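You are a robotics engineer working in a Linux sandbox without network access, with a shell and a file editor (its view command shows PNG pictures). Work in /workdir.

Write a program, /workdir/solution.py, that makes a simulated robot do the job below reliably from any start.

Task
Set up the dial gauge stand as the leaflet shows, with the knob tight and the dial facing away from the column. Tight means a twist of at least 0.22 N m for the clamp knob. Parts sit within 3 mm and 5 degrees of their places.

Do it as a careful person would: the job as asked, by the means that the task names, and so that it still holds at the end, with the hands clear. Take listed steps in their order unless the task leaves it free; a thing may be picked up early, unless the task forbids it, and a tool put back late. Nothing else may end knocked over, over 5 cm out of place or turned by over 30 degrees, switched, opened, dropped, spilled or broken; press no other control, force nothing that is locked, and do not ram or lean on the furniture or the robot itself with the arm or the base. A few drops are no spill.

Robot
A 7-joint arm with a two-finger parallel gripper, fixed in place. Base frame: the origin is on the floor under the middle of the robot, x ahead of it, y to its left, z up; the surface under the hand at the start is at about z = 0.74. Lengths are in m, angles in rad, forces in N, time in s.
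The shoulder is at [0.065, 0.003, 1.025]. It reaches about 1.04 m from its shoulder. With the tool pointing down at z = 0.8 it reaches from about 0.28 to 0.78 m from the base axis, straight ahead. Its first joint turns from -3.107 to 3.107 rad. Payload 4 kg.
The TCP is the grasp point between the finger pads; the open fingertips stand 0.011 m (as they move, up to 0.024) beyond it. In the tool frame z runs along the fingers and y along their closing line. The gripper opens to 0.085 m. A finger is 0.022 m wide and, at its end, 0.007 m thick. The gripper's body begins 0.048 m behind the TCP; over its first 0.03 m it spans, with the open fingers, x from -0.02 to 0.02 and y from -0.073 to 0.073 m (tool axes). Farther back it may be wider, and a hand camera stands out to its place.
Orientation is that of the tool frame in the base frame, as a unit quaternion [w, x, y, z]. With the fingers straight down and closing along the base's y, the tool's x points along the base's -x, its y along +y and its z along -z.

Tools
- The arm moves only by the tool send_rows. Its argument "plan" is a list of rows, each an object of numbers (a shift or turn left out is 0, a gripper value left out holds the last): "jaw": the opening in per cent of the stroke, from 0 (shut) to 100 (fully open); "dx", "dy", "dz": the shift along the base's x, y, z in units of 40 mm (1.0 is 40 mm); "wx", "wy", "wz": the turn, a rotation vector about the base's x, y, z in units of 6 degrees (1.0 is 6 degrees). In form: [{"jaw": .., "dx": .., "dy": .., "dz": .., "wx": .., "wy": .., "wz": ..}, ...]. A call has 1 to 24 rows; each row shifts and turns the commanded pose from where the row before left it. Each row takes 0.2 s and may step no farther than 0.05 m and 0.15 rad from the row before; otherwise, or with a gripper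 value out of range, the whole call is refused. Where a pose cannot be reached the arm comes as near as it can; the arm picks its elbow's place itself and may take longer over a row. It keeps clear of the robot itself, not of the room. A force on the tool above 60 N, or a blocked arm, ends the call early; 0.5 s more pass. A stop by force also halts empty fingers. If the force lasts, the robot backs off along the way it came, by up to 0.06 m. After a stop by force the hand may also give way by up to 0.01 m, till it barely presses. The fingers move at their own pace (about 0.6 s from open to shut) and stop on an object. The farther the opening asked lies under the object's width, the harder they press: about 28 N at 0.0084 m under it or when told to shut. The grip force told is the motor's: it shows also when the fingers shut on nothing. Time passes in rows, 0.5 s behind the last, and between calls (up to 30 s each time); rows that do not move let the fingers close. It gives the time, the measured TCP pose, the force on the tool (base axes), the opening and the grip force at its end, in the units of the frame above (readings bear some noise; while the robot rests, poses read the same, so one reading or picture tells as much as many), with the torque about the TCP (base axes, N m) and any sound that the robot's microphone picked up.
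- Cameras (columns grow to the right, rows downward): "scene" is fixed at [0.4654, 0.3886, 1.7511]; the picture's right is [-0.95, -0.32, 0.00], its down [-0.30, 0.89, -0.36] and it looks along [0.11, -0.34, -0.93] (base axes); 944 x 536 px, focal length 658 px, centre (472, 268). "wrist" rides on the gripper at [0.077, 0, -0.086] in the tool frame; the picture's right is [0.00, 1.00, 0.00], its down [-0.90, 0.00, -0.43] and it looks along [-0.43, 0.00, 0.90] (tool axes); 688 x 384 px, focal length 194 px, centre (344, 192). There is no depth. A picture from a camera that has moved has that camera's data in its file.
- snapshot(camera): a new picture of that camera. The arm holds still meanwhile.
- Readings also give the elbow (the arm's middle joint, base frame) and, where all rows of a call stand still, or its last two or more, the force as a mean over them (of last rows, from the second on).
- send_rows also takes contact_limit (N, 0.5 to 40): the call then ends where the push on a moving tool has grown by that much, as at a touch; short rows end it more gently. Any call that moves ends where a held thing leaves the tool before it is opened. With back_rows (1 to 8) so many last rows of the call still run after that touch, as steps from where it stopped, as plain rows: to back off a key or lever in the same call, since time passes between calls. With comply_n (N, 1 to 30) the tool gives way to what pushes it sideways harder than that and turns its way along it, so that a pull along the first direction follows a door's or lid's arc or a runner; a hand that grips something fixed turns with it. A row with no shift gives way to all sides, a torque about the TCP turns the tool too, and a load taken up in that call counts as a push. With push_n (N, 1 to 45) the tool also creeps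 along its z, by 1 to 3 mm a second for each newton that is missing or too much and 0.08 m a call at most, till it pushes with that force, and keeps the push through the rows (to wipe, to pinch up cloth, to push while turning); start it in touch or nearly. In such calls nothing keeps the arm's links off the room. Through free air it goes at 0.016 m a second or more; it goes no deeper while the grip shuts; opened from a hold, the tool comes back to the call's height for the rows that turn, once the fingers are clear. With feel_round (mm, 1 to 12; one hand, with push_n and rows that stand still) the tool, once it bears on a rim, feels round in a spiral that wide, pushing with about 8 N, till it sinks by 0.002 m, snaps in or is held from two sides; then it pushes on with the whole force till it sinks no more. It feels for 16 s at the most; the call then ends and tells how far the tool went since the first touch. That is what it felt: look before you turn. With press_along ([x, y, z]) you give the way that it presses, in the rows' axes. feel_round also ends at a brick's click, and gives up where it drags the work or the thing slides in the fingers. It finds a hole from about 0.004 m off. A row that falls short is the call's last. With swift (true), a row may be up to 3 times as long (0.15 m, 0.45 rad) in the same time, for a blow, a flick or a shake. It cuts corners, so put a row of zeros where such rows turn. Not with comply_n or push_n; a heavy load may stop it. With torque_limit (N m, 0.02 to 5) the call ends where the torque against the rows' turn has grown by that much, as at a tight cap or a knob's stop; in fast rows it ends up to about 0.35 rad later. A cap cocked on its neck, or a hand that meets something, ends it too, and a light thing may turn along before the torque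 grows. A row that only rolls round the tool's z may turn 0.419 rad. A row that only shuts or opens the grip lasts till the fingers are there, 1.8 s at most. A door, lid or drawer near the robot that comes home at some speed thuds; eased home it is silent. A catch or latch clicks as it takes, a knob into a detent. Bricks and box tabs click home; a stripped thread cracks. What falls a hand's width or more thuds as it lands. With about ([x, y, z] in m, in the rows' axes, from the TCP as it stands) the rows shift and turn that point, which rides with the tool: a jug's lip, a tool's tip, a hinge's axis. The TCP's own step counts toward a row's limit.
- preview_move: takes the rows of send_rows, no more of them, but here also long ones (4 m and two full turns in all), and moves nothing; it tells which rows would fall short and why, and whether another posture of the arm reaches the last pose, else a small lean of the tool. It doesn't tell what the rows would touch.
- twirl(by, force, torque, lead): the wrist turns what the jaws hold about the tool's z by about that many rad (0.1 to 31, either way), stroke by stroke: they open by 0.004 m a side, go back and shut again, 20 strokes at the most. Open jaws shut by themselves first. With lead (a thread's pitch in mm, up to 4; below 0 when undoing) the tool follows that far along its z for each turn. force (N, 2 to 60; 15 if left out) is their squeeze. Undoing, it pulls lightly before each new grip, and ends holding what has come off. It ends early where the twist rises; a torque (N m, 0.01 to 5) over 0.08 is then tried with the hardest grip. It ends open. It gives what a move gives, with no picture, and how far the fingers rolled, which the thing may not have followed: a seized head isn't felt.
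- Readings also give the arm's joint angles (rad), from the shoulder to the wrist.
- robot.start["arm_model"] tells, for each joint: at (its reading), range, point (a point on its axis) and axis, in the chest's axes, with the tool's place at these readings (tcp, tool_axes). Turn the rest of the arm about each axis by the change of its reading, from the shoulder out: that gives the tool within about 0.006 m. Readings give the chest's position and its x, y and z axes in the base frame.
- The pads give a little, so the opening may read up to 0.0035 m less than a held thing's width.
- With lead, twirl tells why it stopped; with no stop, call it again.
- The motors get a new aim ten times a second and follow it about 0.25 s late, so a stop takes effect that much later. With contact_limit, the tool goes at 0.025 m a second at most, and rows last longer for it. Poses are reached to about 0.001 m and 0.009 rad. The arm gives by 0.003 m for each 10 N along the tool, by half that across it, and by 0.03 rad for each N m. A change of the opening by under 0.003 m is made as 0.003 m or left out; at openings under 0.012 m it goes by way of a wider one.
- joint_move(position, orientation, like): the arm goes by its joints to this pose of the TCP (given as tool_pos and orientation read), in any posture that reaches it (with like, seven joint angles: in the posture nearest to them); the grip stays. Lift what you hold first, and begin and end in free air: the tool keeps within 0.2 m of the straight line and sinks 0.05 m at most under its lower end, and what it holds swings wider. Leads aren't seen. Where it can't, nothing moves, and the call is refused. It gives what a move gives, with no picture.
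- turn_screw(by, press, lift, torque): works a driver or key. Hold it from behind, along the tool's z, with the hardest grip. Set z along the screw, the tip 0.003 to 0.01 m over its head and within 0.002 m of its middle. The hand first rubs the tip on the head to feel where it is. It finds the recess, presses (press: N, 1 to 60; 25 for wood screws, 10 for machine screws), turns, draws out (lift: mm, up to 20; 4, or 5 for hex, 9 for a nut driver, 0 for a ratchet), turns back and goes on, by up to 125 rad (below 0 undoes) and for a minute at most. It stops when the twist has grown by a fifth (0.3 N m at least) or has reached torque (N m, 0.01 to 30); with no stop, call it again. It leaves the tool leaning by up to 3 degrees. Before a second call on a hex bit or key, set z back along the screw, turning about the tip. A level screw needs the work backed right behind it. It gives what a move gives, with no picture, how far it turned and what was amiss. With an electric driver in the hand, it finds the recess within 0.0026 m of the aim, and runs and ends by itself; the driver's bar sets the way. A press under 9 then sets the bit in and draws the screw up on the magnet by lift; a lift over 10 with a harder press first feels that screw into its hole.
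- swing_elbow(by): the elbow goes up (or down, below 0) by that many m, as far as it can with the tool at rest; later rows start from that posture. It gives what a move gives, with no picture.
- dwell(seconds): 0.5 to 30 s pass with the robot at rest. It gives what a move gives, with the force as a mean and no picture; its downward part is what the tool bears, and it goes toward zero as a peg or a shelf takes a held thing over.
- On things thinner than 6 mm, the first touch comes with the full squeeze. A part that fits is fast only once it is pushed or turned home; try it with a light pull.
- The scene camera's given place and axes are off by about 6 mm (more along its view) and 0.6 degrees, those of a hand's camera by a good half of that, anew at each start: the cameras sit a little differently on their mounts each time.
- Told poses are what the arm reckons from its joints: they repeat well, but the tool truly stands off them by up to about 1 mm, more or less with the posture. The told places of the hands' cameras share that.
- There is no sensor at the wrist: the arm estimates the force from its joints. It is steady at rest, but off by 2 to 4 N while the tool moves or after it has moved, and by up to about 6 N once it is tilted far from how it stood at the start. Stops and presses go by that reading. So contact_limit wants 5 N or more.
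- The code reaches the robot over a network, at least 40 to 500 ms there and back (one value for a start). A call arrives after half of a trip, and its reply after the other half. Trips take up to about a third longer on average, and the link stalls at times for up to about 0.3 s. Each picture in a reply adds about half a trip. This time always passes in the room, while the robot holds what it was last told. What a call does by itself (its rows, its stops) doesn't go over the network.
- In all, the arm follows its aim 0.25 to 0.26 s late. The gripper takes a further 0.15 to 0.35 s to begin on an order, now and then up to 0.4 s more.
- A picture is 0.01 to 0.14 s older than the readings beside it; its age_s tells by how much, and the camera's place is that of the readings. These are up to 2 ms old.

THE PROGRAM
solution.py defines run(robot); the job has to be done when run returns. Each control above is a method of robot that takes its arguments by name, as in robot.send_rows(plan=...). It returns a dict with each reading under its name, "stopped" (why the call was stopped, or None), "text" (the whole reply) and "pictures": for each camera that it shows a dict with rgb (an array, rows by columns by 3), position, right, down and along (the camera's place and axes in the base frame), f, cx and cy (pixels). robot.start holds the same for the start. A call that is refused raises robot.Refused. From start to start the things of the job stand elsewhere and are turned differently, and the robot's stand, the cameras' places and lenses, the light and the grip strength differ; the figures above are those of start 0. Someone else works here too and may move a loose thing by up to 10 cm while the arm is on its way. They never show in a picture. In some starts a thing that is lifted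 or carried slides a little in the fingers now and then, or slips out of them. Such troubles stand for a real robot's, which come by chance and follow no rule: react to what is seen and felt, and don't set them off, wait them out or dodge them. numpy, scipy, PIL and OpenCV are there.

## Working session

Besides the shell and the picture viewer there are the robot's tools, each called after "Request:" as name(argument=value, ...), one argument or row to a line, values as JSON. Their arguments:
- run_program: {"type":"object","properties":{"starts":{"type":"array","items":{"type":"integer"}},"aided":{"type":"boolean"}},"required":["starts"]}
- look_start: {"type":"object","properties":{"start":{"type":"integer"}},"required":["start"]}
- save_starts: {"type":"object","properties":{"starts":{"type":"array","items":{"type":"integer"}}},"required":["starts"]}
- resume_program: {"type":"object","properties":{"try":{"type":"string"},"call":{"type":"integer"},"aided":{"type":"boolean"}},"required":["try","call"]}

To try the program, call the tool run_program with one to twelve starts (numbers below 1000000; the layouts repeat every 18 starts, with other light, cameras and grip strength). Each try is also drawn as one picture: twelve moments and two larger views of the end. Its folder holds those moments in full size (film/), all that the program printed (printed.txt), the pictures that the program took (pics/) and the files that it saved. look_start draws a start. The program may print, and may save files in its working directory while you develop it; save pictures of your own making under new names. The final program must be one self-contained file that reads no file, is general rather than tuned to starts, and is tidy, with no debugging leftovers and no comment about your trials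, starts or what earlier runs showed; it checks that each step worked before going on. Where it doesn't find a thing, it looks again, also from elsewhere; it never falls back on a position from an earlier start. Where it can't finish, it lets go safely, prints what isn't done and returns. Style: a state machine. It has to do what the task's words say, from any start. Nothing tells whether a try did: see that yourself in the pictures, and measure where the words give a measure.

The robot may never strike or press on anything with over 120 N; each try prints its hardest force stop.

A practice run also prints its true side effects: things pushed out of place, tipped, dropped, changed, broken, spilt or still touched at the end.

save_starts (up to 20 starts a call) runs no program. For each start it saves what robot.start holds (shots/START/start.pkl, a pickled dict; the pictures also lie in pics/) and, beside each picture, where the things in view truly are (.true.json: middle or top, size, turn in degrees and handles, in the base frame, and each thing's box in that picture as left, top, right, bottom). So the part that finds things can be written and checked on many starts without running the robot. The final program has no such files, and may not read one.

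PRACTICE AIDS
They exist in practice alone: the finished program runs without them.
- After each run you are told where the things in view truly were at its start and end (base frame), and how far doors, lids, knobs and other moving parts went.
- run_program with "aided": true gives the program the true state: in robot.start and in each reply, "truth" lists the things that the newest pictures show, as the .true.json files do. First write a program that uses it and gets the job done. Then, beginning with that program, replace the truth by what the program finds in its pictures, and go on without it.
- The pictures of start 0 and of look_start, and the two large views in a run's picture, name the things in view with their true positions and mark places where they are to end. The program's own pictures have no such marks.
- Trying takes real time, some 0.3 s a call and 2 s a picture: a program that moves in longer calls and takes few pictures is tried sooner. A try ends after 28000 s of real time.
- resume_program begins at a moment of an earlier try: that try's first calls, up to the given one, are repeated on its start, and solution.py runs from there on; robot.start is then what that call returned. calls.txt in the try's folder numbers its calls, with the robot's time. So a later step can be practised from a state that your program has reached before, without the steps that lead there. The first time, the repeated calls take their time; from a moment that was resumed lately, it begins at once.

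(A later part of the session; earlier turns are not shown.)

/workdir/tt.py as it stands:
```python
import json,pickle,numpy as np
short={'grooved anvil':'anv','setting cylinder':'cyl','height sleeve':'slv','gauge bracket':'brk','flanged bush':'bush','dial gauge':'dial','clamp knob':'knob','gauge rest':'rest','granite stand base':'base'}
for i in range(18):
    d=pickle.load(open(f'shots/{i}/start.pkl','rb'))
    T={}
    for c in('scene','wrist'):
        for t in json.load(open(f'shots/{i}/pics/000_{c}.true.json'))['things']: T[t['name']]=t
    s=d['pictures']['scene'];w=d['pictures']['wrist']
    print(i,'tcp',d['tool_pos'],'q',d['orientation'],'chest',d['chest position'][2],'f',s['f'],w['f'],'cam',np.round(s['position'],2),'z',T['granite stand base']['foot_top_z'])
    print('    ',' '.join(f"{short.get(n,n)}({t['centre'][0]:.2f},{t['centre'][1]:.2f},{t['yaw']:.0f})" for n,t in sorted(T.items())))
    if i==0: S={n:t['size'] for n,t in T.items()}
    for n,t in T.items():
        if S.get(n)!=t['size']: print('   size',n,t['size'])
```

```bash
cd /workdir; sed -i "s/T\['granite stand base'\]\['foot_top_z'\]/T.get('granite stand base',{}).get('foot_top_z')/" tt.py; python3 tt.py | tail -n +9; cat shots/4/pics/000_scene.true.json
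```

```text
4 tcp [0.3211, 0.3205, 1.0106] q [0.0, 0.0, 1.0, 0.0] chest 1.0249 f 567.6 193.9 cam [0.38 0.15 1.72] z None
     knob(0.80,0.09,-147) dial(0.58,0.03,-15) bush(0.76,-0.11,-79) brk(0.74,0.26,-41) anv(0.61,0.26,-126) slv(0.56,-0.10,-24) cyl(0.57,0.20,-65)
5 tcp [0.3657, -0.2377, 1.0771] q [0.0, -0.002, 1.0, -0.001] chest 1.0248 f 579.9 193.9 cam [ 0.38 -0.05  1.74] z None
     knob(0.55,-0.07,118) dial(0.64,-0.21,-61) bush(0.74,-0.13,-64) brk(0.62,0.32,-22) anv(0.70,0.34,94) slv(0.51,0.10,-48) cyl(0.71,0.28,118)
6 tcp [0.5242, -0.1422, 1.0053] q [0.0, 0.0, 1.0, 0.0] chest 1.0248 f 639.5 193.9 cam [0.37 0.32 1.77] z [0.74, 0.861]
     knob(0.56,0.25,-47) dial(0.78,0.01,-38) bush(0.69,-0.11,-117) brk(0.72,0.50,-39) rest(0.68,-0.14,-117) base(0.69,0.14,-90) anv(0.54,0.14,96) slv(0.51,0.06,90) cyl(0.74,0.30,-155)
7 tcp [0.3397, -0.2502, 1.0211] q [0.0, 0.0, 1.0, 0.0] chest 1.0248 f 736.3 193.9 cam [0.31 0.23 1.81] z None
     knob(0.72,-0.16,-165) dial(0.61,-0.05,-119) bush(0.76,-0.04,-85) brk(0.76,0.50,136) anv(0.64,0.31,44) slv(0.71,0.31,33) cyl(0.52,0.44,16)
8 tcp [0.4399, 0.134, 1.0602] q [0.0, -0.001, 1.0, 0.0] chest 1.0246 f 648.0 193.9 cam [ 0.48 -0.17  1.71] z [0.74, 0.861]
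     knob(0.55,-0.07,91) dial(0.75,-0.15,10) bush(0.63,-0.16,-105) brk(0.44,0.27,-73) base(0.69,0.04,-90) anv(0.69,0.21,15) slv(0.55,0.13,113) cyl(0.82,0.07,-164)
9 tcp [0.3558, 0.2904, 1.1021] q [-0.001, -0.001, 1.0, 0.0] chest 1.0248 f 571.7 193.9 cam [0.3  0.05 1.77] z None
     knob(0.47,0.00,-143) dial(0.56,-0.23,-42) bush(0.79,-0.14,-120) brk(0.50,0.13,97) anv(0.65,0.23,113) slv(0.53,0.30,-89) cyl(0.61,0.30,-87)
10 tcp [0.4795, 0.2558, 1.0175] q [0.0, 0.001, 1.0, 0.0] chest 1.0248 f 610.9 193.9 cam [ 0.35 -0.13  1.7 ] z [0.74, 0.861]
     knob(0.66,-0.27,-86) dial(0.56,-0.20,124) bush(0.75,-0.20,-83) brk(0.64,0.27,-41) base(0.69,-0.01,-90) anv(0.52,-0.06,-137) slv(0.53,0.07,44) cyl(0.81,0.23,53)
11 tcp [0.4028, 0.1848, 1.0646] q [0.0, 0.0, 1.0, 0.0] chest 1.0249 f 520.3 193.9 cam [0.34 0.03 1.8 ] z [0.74, 0.861]
     knob(0.41,-0.07,0) dial(0.74,-0.10,116) bush(0.61,-0.18,-89) brk(0.83,0.28,151) base(0.69,0.04,-90) anv(0.51,-0.03,54) slv(0.56,0.21,45) cyl(0.49,0.23,-21)
12 tcp [0.5101, 0.0046, 1.0487] q [0.0, -0.001, 1.0, 0.0] chest 1.0247 f 736.3 193.9 cam [ 0.25 -0.08  2.14] z [0.74, 0.861]
     knob(0.55,-0.10,125) dial(0.75,-0.30,-72) bush(0.68,-0.11,-115) brk(0.66,0.19,-94) rest(0.67,-0.14,-115) base(0.69,0.04,-90) anv(0.49,0.18,150) slv(0.78,-0.12,5) cyl(0.57,0.11,-111)
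13 tcp [0.3051, -0.3073, 1.068] q [0.001, 0.0, 1.0, 0.0] chest 1.0249 f 621.7 193.9 cam [0.32 0.24 1.71] z None
     knob(0.55,0.00,81) dial(0.54,-0.21,126) bush(0.73,-0.20,-89) brk(0.69,0.26,-71) anv(0.58,0.15,73) slv(0.48,-0.04,167) cyl(0.69,0.11,37)
14 tcp [0.2057, 0.3152, 1.1013] q [0.0, 0.0, 1.0, 0.0] chest 1.0249 f 526.0 193.9 cam [0.38 0.17 1.79] z None
     knob(0.69,-0.05,-179) dial(0.57,0.10,127) bush(0.67,-0.11,-76) brk(0.79,0.46,131) anv(0.49,0.42,164) slv(0.66,0.31,-43) cyl(0.69,0.48,-96)
15 tcp [0.4957, -0.0477, 1.0893] q [-0.001, 0.0, 1.0, 0.0] chest 1.0248 f 424.5 193.9 cam [ 0.39 -0.23  1.78] z [0.74, 0.861]
     knob(0.44,-0.12,124) dial(0.58,-0.34,139) bush(0.76,-0.39,-121) brk(0.61,0.17,-157) base(0.69,-0.16,-90) anv(0.78,0.13,13) slv(0.59,-0.01,166) cyl(0.66,-0.03,121)
16 tcp [0.4249, -0.1774, 1.0807] q [0.001, 0.001, 1.0, -0.001] chest 1.0249 f 711.6 193.9 cam [0.42 0.17 1.76] z None
     knob(0.62,0.04,114) dial(0.66,-0.26,-54) bush(0.74,-0.06,-116) brk(0.56,0.15,-124) rest(0.73,-0.09,-116) anv(0.78,0.37,-126) slv(0.68,0.24,86) cyl(0.58,0.29,-19)
17 tcp [0.4642, 0.1688, 1.0558] q [0.0, 0.0, 1.0, -0.001] chest 1.0248 f 537.0 193.9 cam [0.47 0.26 1.75] z [0.74, 0.861]
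     knob(0.68,-0.02,-106) dial(0.60,0.00,19) bush(0.73,-0.09,-77) brk(0.78,0.44,-19) base(0.69,0.14,-90) anv(0.66,0.28,104) slv(0.54,0.26,-59) cyl(0.47,0.39,-129)
{"time_s": 0.0, "things": [{"name": "grooved anvil", "centre": [0.608, 0.263, 0.747], "size": [0.044, 0.044, 0.014], "yaw": -126.0, "tilt": 0, "foot_top_z": [0.74, 0.754], "box": [331, 322, 358, 349]}, {"name": "setting cylinder", "centre": [0.57, 0.2, 0.75], "size": [0.025, 0.025, 0.02], "yaw": -65.0, "tilt": 0, "foot_top_z": [0.74, 0.76], "box": [379, 325, 395, 341]}, {"name": "height sleeve", "centre": [0.556, -0.098, 0.766], "size": [0.032, 0.032, 0.052], "yaw": -24.0, "tilt": 0, "foot_top_z": [0.74, 0.792], "box": [525, 231, 546, 257]}, {"name": "gauge bracket", "centre": [0.744, 0.257, 0.751], "size": [0.036, 0.114, 0.022], "yaw": -41.0, "tilt": 0, "foot_top_z": [0.74, 0.762], "box": [272, 254, 342, 284]}, {"name": "flanged bush", "centre": [0.755, -0.109, 0.796], "size": [0.022, 0.022, 0.028], "yaw": -79.0, "tilt": 0, "foot_top_z": [0.782, 0.81], "box": [470, 137, 483, 151]}, {"name": "dial gauge", "centre": [0.581, 0.03, 0.75], "size": [0.056, 0.02, 0.117], "yaw": -15.0, "tilt": 90, "foot_top_z": [0.74, 0.76], "box": [434, 262, 497, 294]}, {"name": "clamp knob", "centre": [0.8, 0.093, 0.751], "size": [0.036, 0.036, 0.022], "yaw": -147.0, "tilt": 0, "foot_top_z": [0.74, 0.762], "box": [360, 185, 381, 205]}]}
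```

Request:
look_start(
  start=4,
)

```text
clock: 0.0
tool_pos: [0.3211, 0.3205, 1.0106]
orientation: [0.0, 0.0, 1.0, 0.0]
force: [0.0, 0.0, 0.0]
moment: [0.0, 0.0, 0.0]
width: 0.0851
finger_force: 0.1
joint angles: [0.901, 0.284, 0.024, 1.639, -0.007, 1.22, 2.265]
elbow: [0.1379, 0.0892, 1.429]
chest position: [0.0001, -0.0001, 1.0249]
chest axes: [[1.0, 0.0004, 0.0], [-0.0004, 1.0, 0.0], [0.0, 0.0, 1.0]]
pictures: runs/002_start4/pics/000_scene.png, runs/002_start4/pics/000_wrist.png
```

View /workdir/runs/002_start4/pics/000_scene.png

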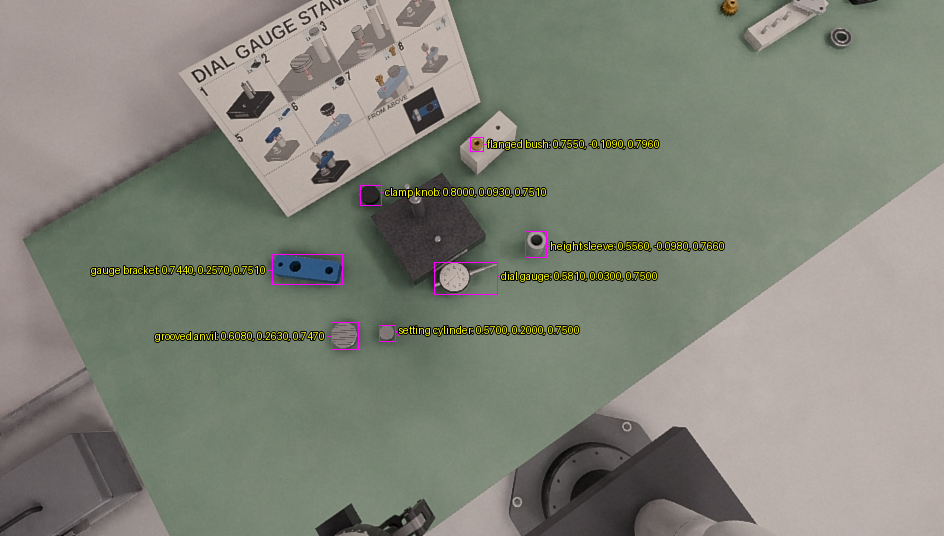

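```bash
cd /workdir; python3 -c "
import pickle
for i in range(18):
    d=pickle.load(open(f'shots/{i}/start.pkl','rb')); print(i,d['joint angles'],d['elbow'])
"
```

```text
0 [2.133, -0.749, 1.353, 1.478, 0.749, 1.784, 2.48] [0.2191, -0.2331, 1.337]
1 [0.515, 0.469, -0.206, 1.299, 0.096, 1.384, 2.428] [0.2271, 0.0889, 1.4008]
2 [-0.574, 0.614, -1.175, 1.461, 0.565, 1.438, 2.536] [0.2552, -0.1369, 1.3718]
3 [-0.337, 0.405, -1.126, 1.41, 0.363, 1.55, 2.377] [0.208, -0.0619, 1.4139]
4 [0.901, 0.284, 0.024, 1.639, -0.007, 1.22, 2.265] [0.1379, 0.0892, 1.429]
5 [-0.408, 0.182, 0.314, 1.56, -0.056, 1.407, -2.412] [0.1288, -0.036, 1.4379]
6 [0.148, 0.511, 0.731, 1.424, -0.342, 1.337, -2.545] [0.268, 0.024, 1.3898]
7 [-0.6, 0.188, 0.161, 1.733, -0.033, 1.223, -2.372] [0.1231, -0.0499, 1.4379]
8 [-0.412, 0.417, -1.103, 1.525, 0.374, 1.429, 2.431] [0.208, -0.0741, 1.412]
9 [0.757, 0.244, -0.017, 1.396, 0.003, 1.504, 2.367] [0.137, 0.0662, 1.4329]
10 [0.271, 0.501, -0.452, 1.34, 0.216, 1.349, 2.417] [0.2542, 0.0483, 1.3949]
11 [-0.023, 0.257, -0.665, 1.56, 0.161, 1.381, 2.484] [0.163, -0.009, 1.4329]
12 [-0.651, 0.581, -1.154, 1.4, 0.529, 1.494, 2.667] [0.2339, -0.1439, 1.38]
13 [-0.894, 0.201, 0.012, 1.562, -0.005, 1.379, -2.236] [0.1081, -0.069, 1.437]
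14 [1.127, 0.082, -0.005, 1.595, 0.0, 1.463, 2.007] [0.0799, 0.0288, 1.4438]
15 [0.258, 0.318, 0.538, 1.372, -0.161, 1.497, -2.875] [0.1919, 0.0282, 1.4229]
16 [-0.047, 0.236, 0.531, 1.504, -0.119, 1.433, -2.56] [0.1611, -0.011, 1.4331]
17 [-0.136, 0.421, -0.808, 1.429, 0.304, 1.421, 2.468] [0.2251, -0.0301, 1.4109]
```

```bash
cd /workdir; cat > solution.py <<'E'
import numpy as np, pickle, time
from scipy.spatial.transform import Rotation as Rot
def R_of(r):
    w,x,y,z=r['orientation']; return Rot.from_quat([x,y,z,w]).as_matrix()
def down(yaw=0,tilt=0):
    return Rot.from_euler('z',yaw).as_matrix()@Rot.from_euler('y',tilt).as_matrix()@np.diag([-1.,1,-1])
def quat(R):
    x,y,z,w=Rot.from_matrix(R).as_quat(); return [w,x,y,z]
def run(robot):
    print([a for a in dir(robot) if not a.startswith('_')])
    print(robot.start['truth'])
    T={t['name']:t for t in robot.start['truth']} if isinstance(robot.start['truth'],list) else None
    last=[robot.start]
    log=[]
    def go(p,R,**k):
        r=last[0]
        d=np.array(p)-r['tool_pos']; w=Rot.from_matrix(R@R_of(r).T).as_rotvec()
        n=int(max(1,np.ceil(np.linalg.norm(d)/0.04),np.ceil(np.linalg.norm(w)/0.14)))
        row=dict(dx=d[0]/n/.04,dy=d[1]/n/.04,dz=d[2]/n/.04,wx=np.degrees(w[0])/n/6,wy=np.degrees(w[1])/n/6,wz=np.degrees(w[2])/n/6)
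        r=robot.send_rows(plan=[row]*n,**k); last[0]=r
        return r
    r=go([0.5,0.09,1.0],down())
    print(r['text']); print(r.keys(), r['pictures'].keys())
    print(robot.preview_move(plan=[dict(wz=10),dict(wz=10)]))
    print(robot.preview_move(plan=[dict(wz=-10),dict(wz=-10)]))
    def snap(name):
        s=robot.snapshot(camera='wrist'); log.append((name,s)); print(name,s['tool_pos'],s['orientation'],s['joint angles'],s['clock'])
    snap('a')
    for name,p,R in [('base',[0.66,0.09,0.90],down()),('base2',[0.60,0.09,0.83],down(0,-0.6)),('base3',[0.60,0.09,0.92],down()),
        ('dial',[0.76,-0.063,0.90],down()),('dial',[0.79,-0.063,0.80],down()),('dial',[0.76,-0.063,0.90],down()),('bush',[0.663,-0.118,0.84],down()),('sleeve',[0.6,-0.047,0.83],down()),('knob',[0.503,-0.031,0.83],down()),('knob',[0.503,-0.031,0.78],down()),('knob',[0.503,-0.031,0.83],down()),
        ('anvil',[0.456,0.227,0.78],down()),('brk',[0.666,0.253,0.79],down()),('cyl',[0.659,0.384,0.78],down())]:
        r=go(p,R); print(r['stopped']); snap(name)
    s=robot.snapshot(camera='scene'); print(s['text'])
    pickle.dump(log,open('log.pkl','wb'))
E
```

```text
(no output)
```

Request:
run_program(
  starts=[0],
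  aided=true,
)

```text
start 0: the program crashed; ended at 3 s after 4 calls; force stops 0; side effects: none; picture: runs/003_start0/film.png
truly, at the start (base frame, m): grooved anvil middle [0.456, 0.227, 0.747], turned -89.0 degrees; setting cylinder middle [0.659, 0.384, 0.75], turned 163.0 degrees; height sleeve middle [0.599, -0.047, 0.766], turned -42.0 degrees; gauge bracket middle [0.666, 0.253, 0.751], turned 171.0 degrees; flanged bush middle [0.663, -0.118, 0.796], turned -59.0 degrees; dial gauge middle [0.793, -0.063, 0.75], turned 180.0 degrees; clamp knob middle [0.503, -0.031, 0.751], turned 143.0 degrees; gauge rest middle [0.679, -0.144, 0.767], turned -59.0 degrees; granite stand base middle [0.685, 0.09, 0.8], turned -90.0 degrees
truly, at the end (base frame, m): grooved anvil middle [0.456, 0.227, 0.747], turned -89.0 degrees; setting cylinder middle [0.659, 0.384, 0.75], turned 163.0 degrees; height sleeve middle [0.599, -0.047, 0.766], turned -42.0 degrees; gauge bracket middle [0.666, 0.253, 0.751], turned 171.0 degrees; flanged bush middle [0.663, -0.118, 0.796], turned -59.0 degrees; dial gauge middle [0.793, -0.063, 0.75], turned 180.0 degrees; clamp knob middle [0.503, -0.031, 0.751], turned 143.0 degrees; granite stand base middle [0.685, 0.09, 0.8], turned -90.0 degrees; gauge rest middle [0.679, -0.144, 0.767], turned -59.0 degrees
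 'yaw': 180.0, 'tilt': 90, 'foot_top_z': [0.74, 0.76]}, {'name': 'clamp knob', 'centre': [0.503, -0.031, 0.751], 'size': [0.036, 0.036, 0.022], 'yaw': 143.0, 'tilt': 0, 'foot_top_z': [0.74, 0.762]}, {'name': 'granite stand base', 'centre': [0.685, 0.09, 0.8], 'size': [0.15, 0.14, 0.121], 'yaw': -90.0, 'tilt': 0, 'foot_top_z': [0.74, 0.861]}, {'name': 'gauge rest', 'centre': [0.679, -0.144, 0.767], 'size': [0.1, 0.044, 0.054], 'yaw': -59.0, 'tilt': 0, 'foot_top_z': [0.74, 0.794]}], 'pictures': {}}
{'stopped': None, 'text': 'every row is in reach', 'every row is in reach': '', 'truth': [{'name': 'grooved anvil', 'centre': [0.456, 0.227, 0.747], 'size': [0.044, 0.044, 0.014], 'yaw': -89.0, 'tilt': 0, 'foot_top_z': [0.74, 0.754]}, {'name': 'setting cylinder', 'centre': [0.659, 0.384, 0.75], 'size': [0.025, 0.025, 0.02], 'yaw': 163.0, 'tilt': 0, 'foot_top_z': [0.74, 0.76]}, {'name': 'height sleeve', 'centre': [0.599, -0.047, 0.766], 'size': [0.032, 0.032, 0.052], 'yaw': -42.0, 'tilt': 0, 'foot_top_z': [0.74, 0.792]}, {'name': 'gauge bracket', 'centre': [0.666, 0.253, 0.751], 'size': [0.036, 0.114, 0.022], 'yaw': 171.0, 'tilt': 0, 'foot_top_z': [0.74, 0.762]}, {'name': 'flanged bush', 'centre': [0.663, -0.118, 0.796], 'size': [0.022, 0.022, 0.028], 'yaw': -59.0, 'tilt': 0, 'foot_top_z': [0.782, 0.81]}, {'name': 'dial gauge', 'centre': [0.793, -0.063, 0.75], 'size': [0.056, 0.02, 0.117], 'yaw': 180.0, 'tilt': 90, 'foot_top_z': [0.74, 0.76]}, {'name': 'clamp knob', 'centre': [0.503, -0.031, 0.751], 'size': [0.036, 0.036, 0.022], 'yaw': 143.0, 'tilt': 0, 'foot_top_z': [0.74, 0.762]}, {'name': 'granite stand base', 'centre': [0.685, 0.09, 0.8], 'size': [0.15, 0.14, 0.121], 'yaw': -90.0, 'tilt': 0, 'foot_top_z': [0.74, 0.861]}, {'name': 'gauge rest', 'centre': [0.679, -0.144, 0.767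], 'size': [0.1, 0.044, 0.054], 'yaw': -59.0, 'tilt': 0, 'foot_top_z': [0.74, 0.794]}], 'pictures': {}}
Traceback (most recent call last):
  File "solution.py", line 28, in run
    snap('a')
    ~~~~^^^^^
  File "solution.py", line 27, in snap
    s=robot.snapshot(camera='wrist'); log.append((name,s)); print(name,s['tool_pos'],s['orientation'],s['joint angles'],s['clock'])
                                                                       ~^^^^^^^^^^^^
KeyError: 'tool_pos'
```

```bash
cd /workdir; ls -R runs/003_start0; cut -c1-420 runs/003_start0/printed.txt; cat runs/003_start0/calls.txt | cut -c1-200
```

```text
runs/003_start0:
calls.txt
film
film.png
pics
printed.txt
solution.py

runs/003_start0/film:
00_0s.png
01_0s.png
02_0s.png
03_0s.png
04_0s.png
05_0s.png
06_3s.png
07_3s.png
08_3s.png
09_3s.png
10_3s.png
11_3s.png

runs/003_start0/pics:
000_scene.json
000_scene.png
000_wrist.json
000_wrist.png
004_wrist.json
004_wrist.png
['Refused', 'start']
[{'name': 'grooved anvil', 'centre': [0.456, 0.227, 0.747], 'size': [0.044, 0.044, 0.014], 'yaw': -89.0, 'tilt': 0, 'foot_top_z': [0.74, 0.754]}, {'name': 'setting cylinder', 'centre': [0.659, 0.384, 0.75], 'size': [0.025, 0.025, 0.02], 'yaw': 163.0, 'tilt': 0, 'foot_top_z': [0.74, 0.76]}, {'name': 'height sleeve', 'centre': [0.599, -0.047, 0.766], 'size': [0.032, 0.032, 0.052], 'yaw': -42.0, 'tilt': 0, 'foot_top_z':
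clock: 1.8
tool_pos: [0.4997, 0.0902, 0.9993]
orientation: [0.0, 0.001, 1.0, 0.001]
force: [-0.5, -0.8, 0.1]
moment: [0.2, -0.01, 0.1]
width: 0.0851
finger_force: 0.0
joint angles: [2.527, -0.84, 1.592, 1.576, 0.84, 1.55, 2.192]
elbow: [0.3189, -0.1682, 1.311]
joints allow a turn about the tool's z of: [5.934, -1.047]
chest position: [-0.0001, 0.0001, 1.0249]
chest axes: [[1.0, 0.0001, 0.0], [-0.0001, 1.0, 0.0], [0.0, 0.0, 1.0]]
dict_keys(['stopped', 'text', 'clock', 'tool_pos', 'orientation', 'force', 'moment', 'width', 'finger_force', 'joint angles', 'elbow', "joints allow a turn about the tool's z of", 'chest position', 'chest axes', 'truth', 'pictures']) dict_keys([])
{'stopped': None, 'text': 'would fall short: row 2 (row 2: joint 6, 7 at its end (1 is at the shoulder); short by 0.002 m and 0.908 rad; another posture of the arm reaches the last pose)', 'would fall short': 'row 2 (row 2: joint 6, 7 at its end (1 is at the shoulder); short by 0.002 m and 0.908 rad; another posture of the arm reaches the last pose)', 'truth': [{'name': 'grooved anvil', 'centre': [0.456, 0.227, 0.747
{'stopped': None, 'text': 'every row is in reach', 'every row is in reach': '', 'truth': [{'name': 'grooved anvil', 'centre': [0.456, 0.227, 0.747], 'size': [0.044, 0.044, 0.014], 'yaw': -89.0, 'tilt': 0, 'foot_top_z': [0.74, 0.754]}, {'name': 'setting cylinder', 'centre': [0.659, 0.384, 0.75], 'size': [0.025, 0.025, 0.02], 'yaw': 163.0, 'tilt': 0, 'foot_top_z': [0.74, 0.76]}, {'name': 'height sleeve', 'centre': [0.5
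Traceback (most recent call last):
  File "solution.py", line 28, in run
    snap('a')
    ~~~~^^^^^
  File "solution.py", line 27, in snap
    s=robot.snapshot(camera='wrist'); log.append((name,s)); print(name,s['tool_pos'],s['orientation'],s['joint angles'],s['clock'])
                                                                       ~^^^^^^^^^^^^
KeyError: 'tool_pos'
1 1.8 s send_rows
2 2.2 s preview_move
3 2.5 s preview_move
4 2.8 s snapshot
```

```bash
cd /workdir; python3 - <<'E'
s=open('solution.py').read()
s=s.replace("""    print([a for a in dir(robot) if not a.startswith('_')])
    print(robot.start['truth'])
""","")
s=s.replace("""    print(r['text']); print(r.keys(), r['pictures'].keys())
    print(robot.preview_move(plan=[dict(wz=10),dict(wz=10)]))
    print(robot.preview_move(plan=[dict(wz=-10),dict(wz=-10)]))
""","")
s=s.replace("log.append((name,s)); print(name,s['tool_pos'],s['orientation'],s['joint angles'],s['clock'])","r=last[0]; log.append((name,r,s)); print(name,r['tool_pos'],r['orientation'],r['joint angles'],r['clock'],r['stopped'])")
s=s.replace("r=go(p,R); print(r['stopped']);","r=go(p,R);")
open('solution.py','w').write(s)
E
```

```text
(no output)
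```

Request:
run_program(
  starts=[0],
  aided=true,
)

```text
start 0: the program ran to its end; ended at 36 s after 31 calls; force stops 0; side effects: none; picture: runs/004_start0/film.png
truly, at the start (base frame, m): grooved anvil middle [0.456, 0.227, 0.747], turned -89.0 degrees; setting cylinder middle [0.659, 0.384, 0.75], turned 163.0 degrees; height sleeve middle [0.599, -0.047, 0.766], turned -42.0 degrees; gauge bracket middle [0.666, 0.253, 0.751], turned 171.0 degrees; flanged bush middle [0.663, -0.118, 0.796], turned -59.0 degrees; dial gauge middle [0.793, -0.063, 0.75], turned 180.0 degrees; clamp knob middle [0.503, -0.031, 0.751], turned 143.0 degrees; gauge rest middle [0.679, -0.144, 0.767], turned -59.0 degrees; granite stand base middle [0.685, 0.09, 0.8], turned -90.0 degrees
truly, at the end (base frame, m): grooved anvil middle [0.456, 0.227, 0.747], turned -89.0 degrees; setting cylinder middle [0.659, 0.384, 0.75], turned 163.0 degrees; gauge bracket middle [0.666, 0.253, 0.751], turned 171.0 degrees; flanged bush middle [0.663, -0.118, 0.796], turned -59.0 degrees; dial gauge middle [0.793, -0.063, 0.75], turned 180.0 degrees; clamp knob middle [0.503, -0.031, 0.751], turned 143.0 degrees; granite stand base middle [0.685, 0.09, 0.8], turned -90.0 degrees; gauge stand leaflet middle [0.962, 0.106, 0.873], turned -91.0 degrees; gauge rest middle [0.679, -0.144, 0.767], turned -59.0 degrees
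a [0.5001, 0.0892, 1.0005] [0.001, 0.001, 1.0, 0.002] [2.524, -0.84, 1.59, 1.574, 0.838, 1.55, 2.196] 2.5 None
base [0.6598, 0.0914, 0.899] [-0.002, 0.001, 1.0, -0.002] [2.806, -1.138, 1.827, 1.096, 1.072, 1.564, 2.44] 4.8 None
base2 [0.5989, 0.0895, 0.8305] [0.298, 0.0, 0.954, -0.001] [2.613, -0.983, 1.993, 2.121, 1.95, 0.951, 1.351] 7.4 None
base3 [0.6013, 0.0896, 0.9201] [-0.002, -0.002, 1.0, 0.001] [2.693, -1.056, 1.756, 1.339, 1.025, 1.529, 2.316] 9.9 None
dial [0.7592, -0.0625, 0.8995] [-0.001, 0.001, 1.0, 0.001] [2.883, -1.286, 1.855, 0.346, 1.206, 1.745, 3.061] 12.5 None
dial [0.7785, -0.0622, 0.8325] [0.006, 0.002, 1.0, -0.003] [2.897, -1.442, 1.457, 0.335, 1.641, 1.719, 3.044] 15.6 None
dial [0.7599, -0.0634, 0.9001] [-0.001, -0.003, 1.0, 0.001] [2.89, -1.346, 1.449, 0.332, 1.609, 1.824, 3.058] 17.2 None
bush [0.6626, -0.1183, 0.8401] [0.001, 0.004, 1.0, 0.001] [2.456, -1.47, 1.37, 1.145, 1.56, 1.792, 2.665] 19.6 None
sleeve [0.6001, -0.0465, 0.8302] [0.003, 0.0, 1.0, -0.002] [2.426, -1.449, 1.415, 1.487, 1.466, 1.733, 2.354] 21.5 None
knob [0.5031, -0.0316, 0.8296] [0.0, 0.0, 1.0, -0.002] [2.316, -1.443, 1.372, 1.848, 1.395, 1.73, 2.093] 23.4 None
knob [0.5026, -0.03, 0.7796] [-0.005, 0.0, 1.0, 0.003] [2.311, -1.524, 1.45, 1.874, 1.477, 1.672, 2.091] 25.1 None
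knob [0.5036, -0.0303, 0.8311] [0.002, -0.001, 1.0, 0.0] [2.314, -1.442, 1.367, 1.85, 1.393, 1.728, 2.093] 26.9 None
anvil [0.4562, 0.2263, 0.7797] [0.001, 0.0, 1.0, 0.0] [2.902, -1.464, 1.518, 1.843, 1.456, 1.593, 1.534] 30.4 None
brk [0.6362, 0.248, 0.7886] [-0.003, -0.001, 1.0, 0.0] [3.063, -1.422, 1.651, 1.107, 1.398, 1.569, 2.122] 33.0 None
cyl [0.6361, 0.2482, 0.7883] [-0.003, -0.001, 1.0, -0.001] [3.063, -1.422, 1.651, 1.107, 1.398, 1.569, 2.122] 34.5 None
taken
```

```bash
cd /workdir; ls runs/004_start0 runs/004_start0/pics
```

```text
runs/004_start0:
calls.txt
film
film.png
log.pkl
pics
printed.txt
solution.py

runs/004_start0/pics:
000_scene.json
000_scene.png
000_wrist.json
000_wrist.png
002_wrist.json
002_wrist.png
004_wrist.json
004_wrist.png
007_wrist.json
007_wrist.png
009_wrist.json
009_wrist.png
012_wrist.json
012_wrist.png
015_wrist.json
015_wrist.png
017_wrist.json
017_wrist.png
019_wrist.json
019_wrist.png
022_wrist.json
022_wrist.png
024_wrist.json
024_wrist.png
026_wrist.json
026_wrist.png
029_wrist.json
029_wrist.png
031_wrist.json
031_wrist.png
034_wrist.json
034_wrist.png
036_wrist.json
036_wrist.png
037_scene.json
037_scene.png
```

```bash
cd /workdir; cat > mont.py <<'E'
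import sys,cv2,numpy as np
def mont(files,out,cols=2,scale=1.0,crop=None):
    ims=[]
    for f in files:
        im=cv2.imread(f) if isinstance(f,str) else f
        if crop: im=im[crop[1]:crop[3],crop[0]:crop[2]]
        im=cv2.resize(im,None,fx=scale,fy=scale,interpolation=cv2.INTER_CUBIC if scale>1 else cv2.INTER_AREA)
        if isinstance(f,str): cv2.putText(im,f.split('/')[-1][:-4],(4,14),0,0.5,(0,255,255),1)
        ims.append(im)
    H=max(i.shape[0] for i in ims);W=max(i.shape[1] for i in ims)
    ims=[cv2.copyMakeBorder(i,0,H-i.shape[0],0,W-i.shape[1],0) for i in ims]
    while len(ims)%cols: ims.append(np.zeros_like(ims[0]))
    cv2.imwrite(out,np.vstack([np.hstack(ims[i:i+cols]) for i in range(0,len(ims),cols)]))
if __name__=='__main__':
    d=sys.argv[1]; cols=int(sys.argv[2]); sc=float(sys.argv[3]); crop=None if sys.argv[4]=='-' else [int(x) for x in sys.argv[4].split(',')]
    import glob
    mont([glob.glob(f'{d}/pics/{int(n):03d}_*.png')[-1] for n in sys.argv[5:]],'v/m.png',cols,sc,crop)
E
python3 mont.py runs/004_start0 2 2 144,40,544,330 4 7 15 19 22 26
```

```text
(no output)
```

View /workdir/v/m.png

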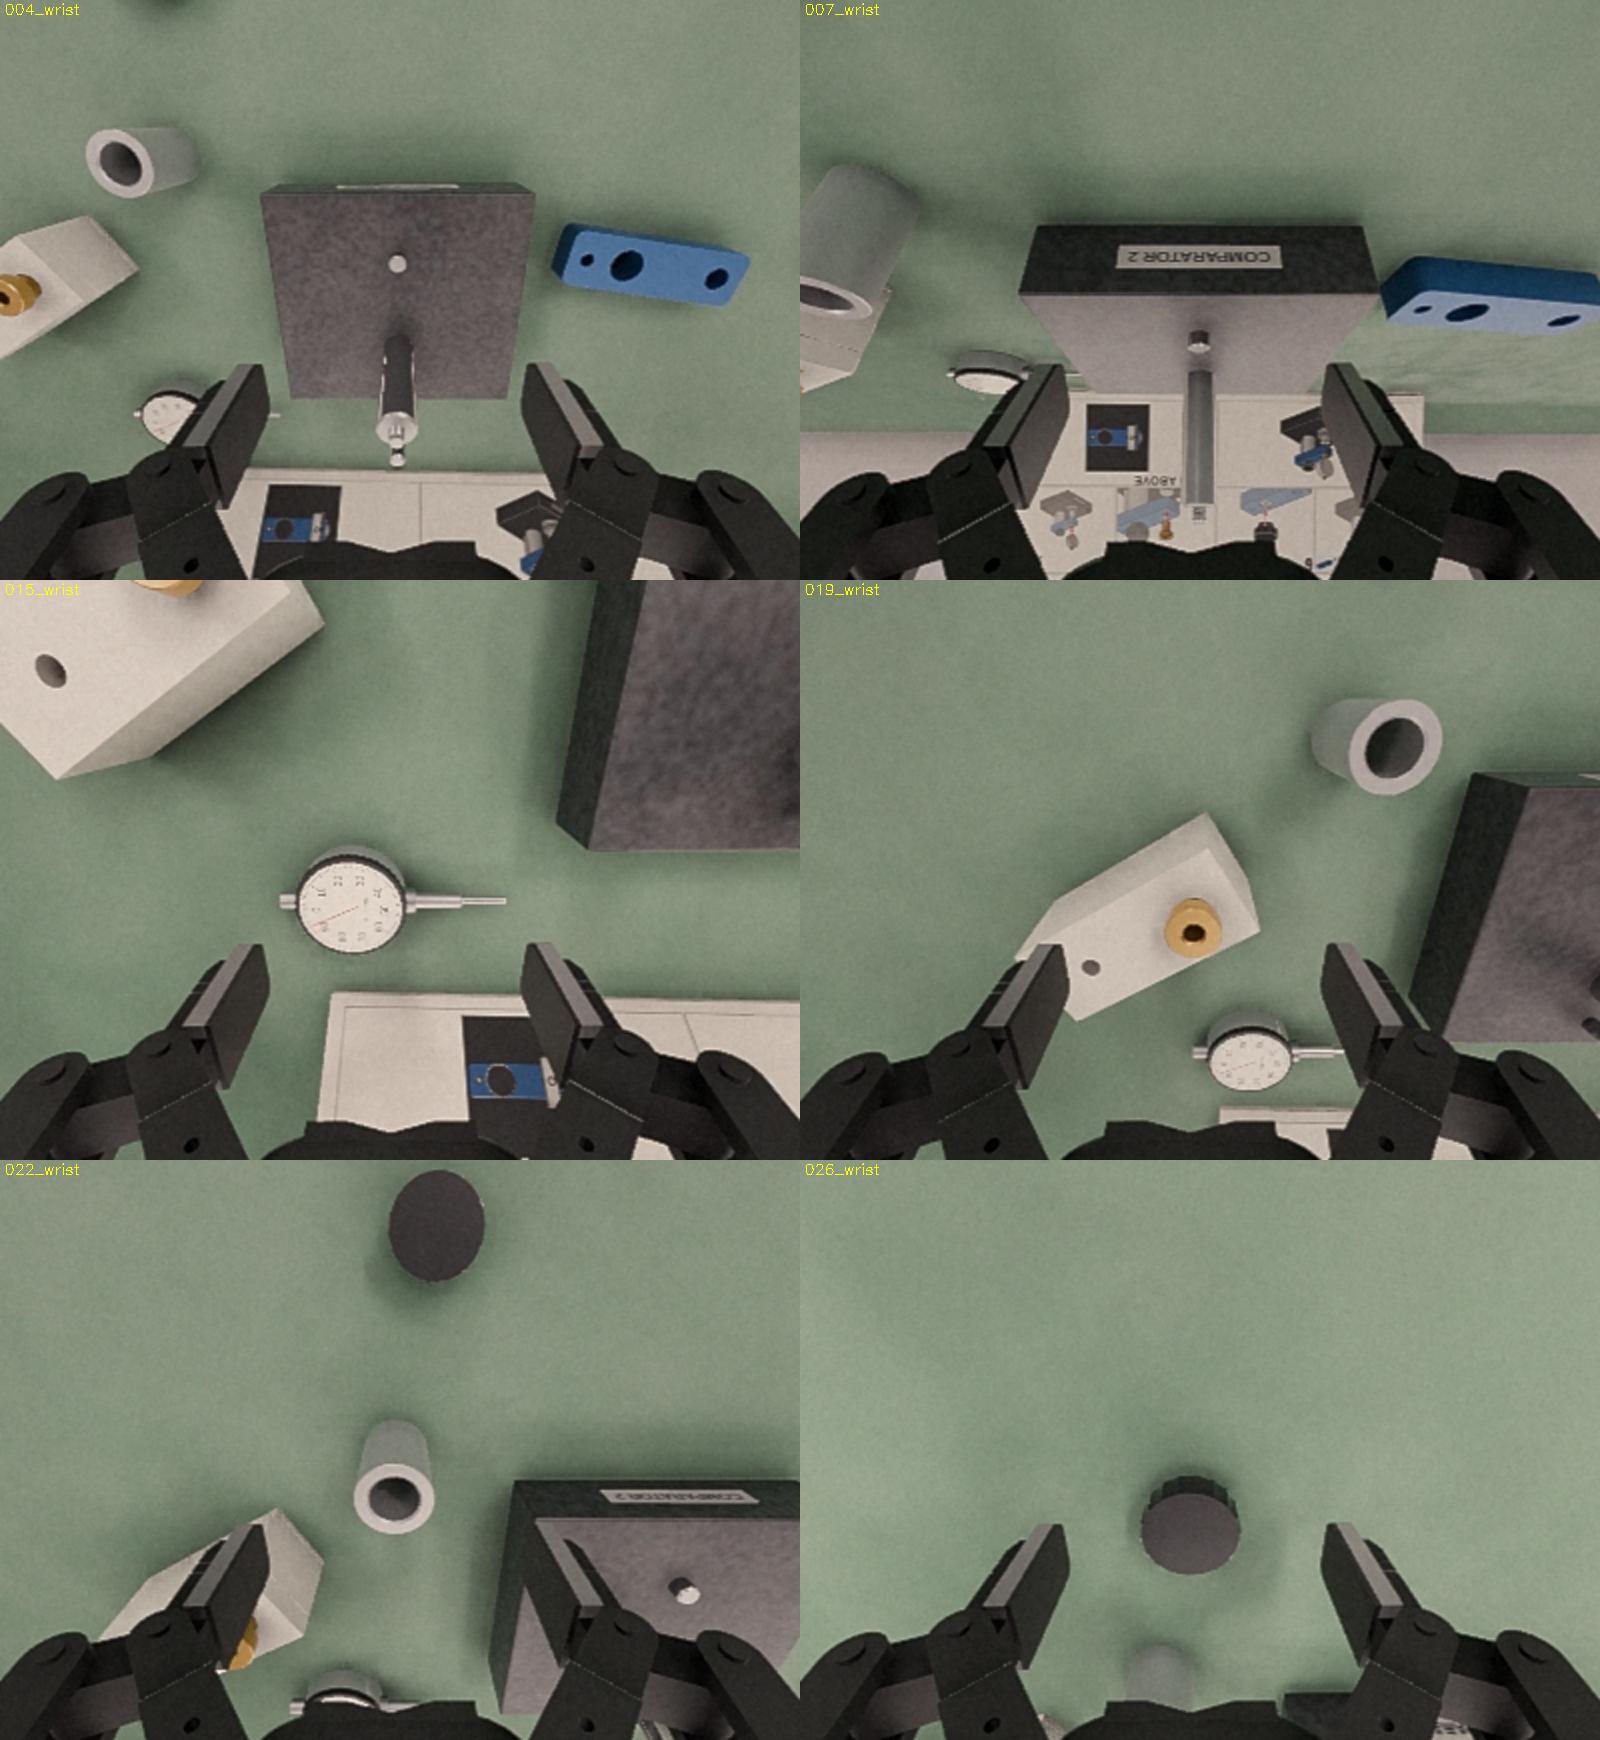

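```bash
cd /workdir; cat > lib0.py <<'E'
import numpy as np, pickle, time, cv2
from scipy.spatial.transform import Rotation as Rot
R0=np.diag([1.,-1,-1])
def rv(v): return Rot.from_rotvec(v).as_matrix()
def rz(a): return rv([0,0,a])
def R_of(r):
    w,x,y,z=r['orientation']; return Rot.from_quat([x,y,z,w]).as_matrix()
def hand(yaw=0,lean=0):
    return rz(yaw)@rv([0,-lean,0])@R0
def quat(R):
    x,y,z,w=Rot.from_matrix(R).as_quat(); return [float(a) for a in (w,x,y,z)]
class Kin:
    def __init__(s,start):
        m=start['arm_model']; s.at=np.array(m['at']); s.rng=np.array(m['range']); s.pt=np.array(m['point'])+start['chest position']
        s.ax=np.array(m['axis']); s.ax/=np.linalg.norm(s.ax,axis=1)[:,None]; s.tcp=np.array(m['tcp'])+start['chest position']; s.R=R_of(start)
    def fk(s,q):
        R=np.eye(3);t=np.zeros(3);A=[];P=[]
        for a,p,d in zip(s.ax,s.pt,q-s.at):
            A.append(R@a);P.append(R@p+t); Q=cv2.Rodrigues(a*d)[0]; t=t+R@(p-Q@p); R=R@Q
        p=R@s.tcp+t; A=np.array(A);P=np.array(P)
        return p,R@s.R,np.vstack([np.cross(A,p-P).T,A.T])
    def ik(s,p,R,q):
        q=np.array(q,float); free=[0,1,3,4,5,6]
        for i in range(60):
            pp,RR,J=s.fk(q); e=np.r_[p-pp,0.3*cv2.Rodrigues(R@RR.T)[0].ravel()]; J[3:]*=.3; J=J[:,free]
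            if np.linalg.norm(e)<1e-4: break
            d=J.T@np.linalg.solve(J@J.T+1e-4*np.eye(6),e); q[free]+=d*min(1,.4/np.abs(d).max()); q=np.clip(q,s.rng[:,0],s.rng[:,1])
        return q,np.linalg.norm(e)
class Arm:
    def __init__(s,robot):
        s.robot=robot; s.r=robot.start; s.kin=Kin(robot.start) if 'arm_model' in robot.start else None; s.log=[]
    @property
    def p(s): return np.array(s.r['tool_pos'])
    @property
    def R(s): return R_of(s.r)
    def rows(s,plan,**k):
        s.r=s.robot.send_rows(plan=plan,**k); return s.r
    def go(s,p,R,step=.04,tail=0,**k):
        d=np.array(p)-s.p; w=Rot.from_matrix(R@s.R.T).as_rotvec()
        n=int(max(1,np.ceil(np.linalg.norm(d)/step),np.ceil(np.linalg.norm(w)/0.14)))
        row=dict(zip(('dx','dy','dz','wx','wy','wz'),map(float,np.r_[d/n/.04,np.degrees(w)/n/6])))
        return s.rows([row]*n+[{'dx':0}]*tail,**k)
    def joint(s,p,R,yaw):
        az=np.arctan2(p[1],p[0]-.06); q,e=s.kin.ik(np.array(p),R,[az,.5,0,1.3,0,1.3,0])
        s.r=s.robot.joint_move(position=list(map(float,p)),orientation=quat(R),like=list(map(float,q))); return q,e
    def snap(s,name,camera='wrist'):
        x=s.robot.snapshot(camera=camera); s.log.append((name,{k:v for k,v in s.r.items()},x['pictures'][camera],x.get('truth'))); return x['pictures'][camera]
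    def show(s,*a):
        r=s.r; print(*a,r['tool_pos'],r['orientation'],r['joint angles'],r['force'],r['width'],r['finger_force'],r['clock'],r['stopped'])
E
cat > exp.py <<'E'
def run(robot):
    a=Arm(robot); f=open('out.txt','w')
    def P(*x): print(*x,file=f)
    print(a.joint([.55,.09,1.0],hand(0),0)); a.show('home')
    a.snap('home')
    # command semantics
    for d in ([0,0,0],[0,0,0],[.0005,0,0],[.0005,0,0],[.0005,0,0],[-.0005,0,0],[-.0005,0,0],[0,.0003,0],[0,.0003,0],[0,.0003,0],[0,-.0003,0],[0,-.0003,0],[0,0,-.01],[0,0,0],[0,0,-.01],[0,0,.02],[0,0,0]):
        a.rows([dict(dx=d[0]/.04,dy=d[1]/.04,dz=d[2]/.04)]); P(d,a.r['tool_pos'],a.r['orientation'],a.r['force'])
    c=np.array([.70,.09,0])
    for yaw,off,z in [(0,-.03,.90),(0,-.08,.93),(.8,-.03,.90),(1.57,-.03,.90),(1.57,0,.88),(2.6,-.03,.90),(1.57,-.06,.97),(0,-.06,.97),(-.8,-.03,.90),(-1.57,-.03,.90),(-2.6,-.03,.90),(-1.57,-.03,.90)]:
        p=c+rz(yaw)@[off,0,z]; a.go(p,hand(yaw)); P(yaw,p,a.r['tool_pos'],a.r['joint angles'],a.r['stopped']); a.snap(f'y{yaw}')
    # side views of the posts
    a.go([.66,.20,.95],hand(1.57)@np.eye(3)) if False else None
    a.go([.66,.05,.95],hand(0)); a.go([.68,.09,.95],hand(1.57))
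    a.go([.70,.10,.90],hand(1.57,-.7)); a.snap('side'); P(a.r['tool_pos'],a.r['joint angles'],a.r['stopped'])
    a.go([.70,.13,.87],hand(1.57,-.9)); a.snap('side2'); P(a.r['tool_pos'],a.r['joint angles'],a.r['stopped'])
    a.snap('sc','scene')
    pickle.dump(a.log,open('log.pkl','wb'))
E
cat lib0.py exp.py > solution.py
```

```text
(no output)
```

Request:
run_program(
  starts=[0],
)

```text
start 0: the program ran to its end; ended at 71 s after 50 calls; force stops 0; side effects: none; picture: runs/005_start0/film.png
truly, at the start (base frame, m): grooved anvil middle [0.456, 0.227, 0.747], turned -89.0 degrees; setting cylinder middle [0.659, 0.384, 0.75], turned 163.0 degrees; height sleeve middle [0.599, -0.047, 0.766], turned -42.0 degrees; gauge bracket middle [0.666, 0.253, 0.751], turned 171.0 degrees; flanged bush middle [0.663, -0.118, 0.796], turned -59.0 degrees; dial gauge middle [0.793, -0.063, 0.75], turned 180.0 degrees; clamp knob middle [0.503, -0.031, 0.751], turned 143.0 degrees; gauge rest middle [0.679, -0.144, 0.767], turned -59.0 degrees; granite stand base middle [0.685, 0.09, 0.8], turned -90.0 degrees
truly, at the end (base frame, m): grooved anvil middle [0.456, 0.227, 0.747], turned -89.0 degrees; setting cylinder middle [0.659, 0.384, 0.75], turned 163.0 degrees; height sleeve middle [0.599, -0.047, 0.766], turned -42.0 degrees; gauge bracket middle [0.666, 0.253, 0.751], turned 171.0 degrees; flanged bush middle [0.663, -0.118, 0.796], turned -59.0 degrees; dial gauge middle [0.793, -0.063, 0.75], turned 180.0 degrees; clamp knob middle [0.503, -0.031, 0.751], turned 143.0 degrees; granite stand base middle [0.685, 0.09, 0.8], turned -90.0 degrees; gauge stand leaflet middle [0.962, 0.106, 0.873], turned -91.0 degrees;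 gauge rest middle [0.679, -0.144, 0.767], turned -59.0 degrees
(array([ 1.78247190e-01,  4.85667399e-01,  0.00000000e+00,  1.36756180e+00,
       -7.86251696e-04,  1.28874310e+00, -1.78600825e-01]), np.float64(4.978365093447469e-06))
home [0.5497, 0.0902, 0.9995] [-0.001, 1.0, 0.002, 0.001] [0.183, 0.483, 0.007, 1.372, -0.003, 1.285, -0.173] [0.0, -0.9, 0.0] 0.0851 0.0 8.5 None
```

```bash
cd /workdir; cat runs/005_start0/out.txt; ls runs/005_start0/pics | grep png | tr '\n' ' '
```

```text
[0, 0, 0] [0.5496, 0.0904, 0.9998] [-0.001, 1.0, 0.002, 0.001] [-0.1, -1.0, 0.0]
[0, 0, 0] [0.5496, 0.0903, 0.9998] [-0.001, 1.0, 0.002, 0.001] [0.0, -1.0, 0.0]
[0.0005, 0, 0] [0.5508, 0.0894, 1.0001] [-0.001, 1.0, 0.002, 0.001] [-0.1, -0.5, -0.1]
[0.0005, 0, 0] [0.5508, 0.0895, 1.0001] [-0.001, 1.0, 0.002, 0.001] [-0.1, -0.5, -0.1]
[0.0005, 0, 0] [0.5516, 0.0901, 1.0001] [-0.001, 1.0, 0.002, 0.001] [0.2, -0.8, -0.5]
[-0.0005, 0, 0] [0.5508, 0.0897, 1.0002] [-0.001, 1.0, 0.002, 0.001] [0.8, -0.5, -0.5]
[-0.0005, 0, 0] [0.5509, 0.0898, 1.0002] [-0.001, 1.0, 0.002, 0.001] [0.8, -0.5, -0.6]
[0, 0.0003, 0] [0.5509, 0.0898, 1.0002] [-0.001, 1.0, 0.002, 0.001] [0.8, -0.5, -0.6]
[0, 0.0003, 0] [0.5505, 0.0909, 1.0] [-0.001, 1.0, 0.003, 0.001] [0.5, -1.5, -0.7]
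[0, 0.0003, 0] [0.5505, 0.0908, 1.0001] [-0.001, 1.0, 0.002, 0.001] [0.5, -1.5, -0.8]
[0, -0.0003, 0] [0.5505, 0.0908, 1.0001] [-0.001, 1.0, 0.002, 0.001] [0.5, -1.5, -0.8]
[0, -0.0003, 0] [0.5505, 0.0908, 1.0001] [-0.001, 1.0, 0.002, 0.001] [0.5, -1.5, -0.8]
[0, 0, -0.01] [0.5506, 0.0908, 0.9896] [-0.001, 1.0, 0.002, 0.001] [0.5, -0.6, -0.6]
[0, 0, 0] [0.5505, 0.0908, 0.9901] [-0.001, 1.0, 0.002, 0.001] [0.5, -0.6, -0.4]
[0, 0, -0.01] [0.5497, 0.0908, 0.9805] [-0.001, 1.0, 0.002, 0.001] [0.0, -0.8, -0.6]
[0, 0, 0.02] [0.5505, 0.0897, 0.9997] [-0.001, 1.0, 0.002, 0.002] [0.7, -1.4, -0.7]
[0, 0, 0] [0.5505, 0.0907, 1.0001] [-0.001, 1.0, 0.002, 0.001] [0.9, -1.5, -0.4]
0 [0.67 0.09 0.9 ] [0.6698, 0.0907, 0.9003] [0.154, 0.85, 0.019, 1.019, -0.014, 1.272, -0.14] None
0 [0.62 0.09 0.93] [0.6203, 0.0888, 0.9291] [0.162, 0.703, 0.016, 1.216, -0.01, 1.223, -0.152] None
0.8 [0.6790988  0.06847932 0.9       ] [0.6796, 0.0679, 0.9] [0.044, 0.881, -0.162, 0.97, 0.136, 1.302, 0.616] None
1.57 [0.69997611 0.06000001 0.9       ] [0.7002, 0.0601, 0.9] [-0.024, 0.953, -0.323, 0.848, 0.265, 1.375, 1.353] None
1.57 [0.7  0.09 0.88] [0.6999, 0.0901, 0.8807] [0.019, 0.969, -0.319, 0.88, 0.267, 1.321, 1.302] None
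2.6 [0.72570666 0.07453496 0.9       ] [0.7251, 0.0743, 0.8997] [-0.023, 1.066, -0.494, 0.648, 0.428, 1.499, 2.33] None
1.57 [0.69995222 0.03000002 0.97      ] [0.7007, 0.0305, 0.9705] [-0.054, 0.909, -0.328, 0.709, 0.264, 1.548, 1.407] None
0 [0.64 0.09 0.97] [0.6391, 0.0909, 0.9703] [0.141, 0.723, -0.021, 1.042, 0.01, 1.377, -0.155] None
-0.8 [0.6790988  0.11152068 0.9       ] [0.6796, 0.1114, 0.9006] [0.244, 0.887, 0.162, 0.948, -0.126, 1.318, -0.909] None
-1.57 [0.69997611 0.11999999 0.9       ] [0.7001, 0.12, 0.8998] [0.295, 0.958, 0.319, 0.815, -0.264, 1.4, -1.627] None
-2.6 [0.72570666 0.10546504 0.9       ] [0.7261, 0.1055, 0.8993] [0.297, 1.047, 0.499, 0.654, -0.424, 1.503, -2.601] None
-1.57 [0.69997611 0.11999999 0.9       ] [0.6986, 0.1196, 0.9009] [0.291, 0.951, 0.312, 0.829, -0.262, 1.393, -1.623] None
[0.6997, 0.1006, 0.8992] [0.431, 1.222, -0.017, 0.45, 0.648, 1.772, 1.154] None
[0.699, 0.1252, 0.8758] [0.515, 1.487, 0.089, 0.031, 0.73, 1.988, 1.264] None
000_scene.png 000_wrist.png 003_wrist.png 025_wrist.png 028_wrist.png 030_wrist.png 033_wrist.png 035_wrist.png 038_wrist.png 040_wrist.png 043_wrist.png 045_wrist.png 048_wrist.png 050_wrist.png 053_wrist.png 058_wrist.png 060_wrist.png 061_scene.png 
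```

```bash
cd /workdir; python3 mont.py runs/005_start0 2 2.5 184,50,504,320 28 35 40 45 58 60
```

```text
(no output)
```

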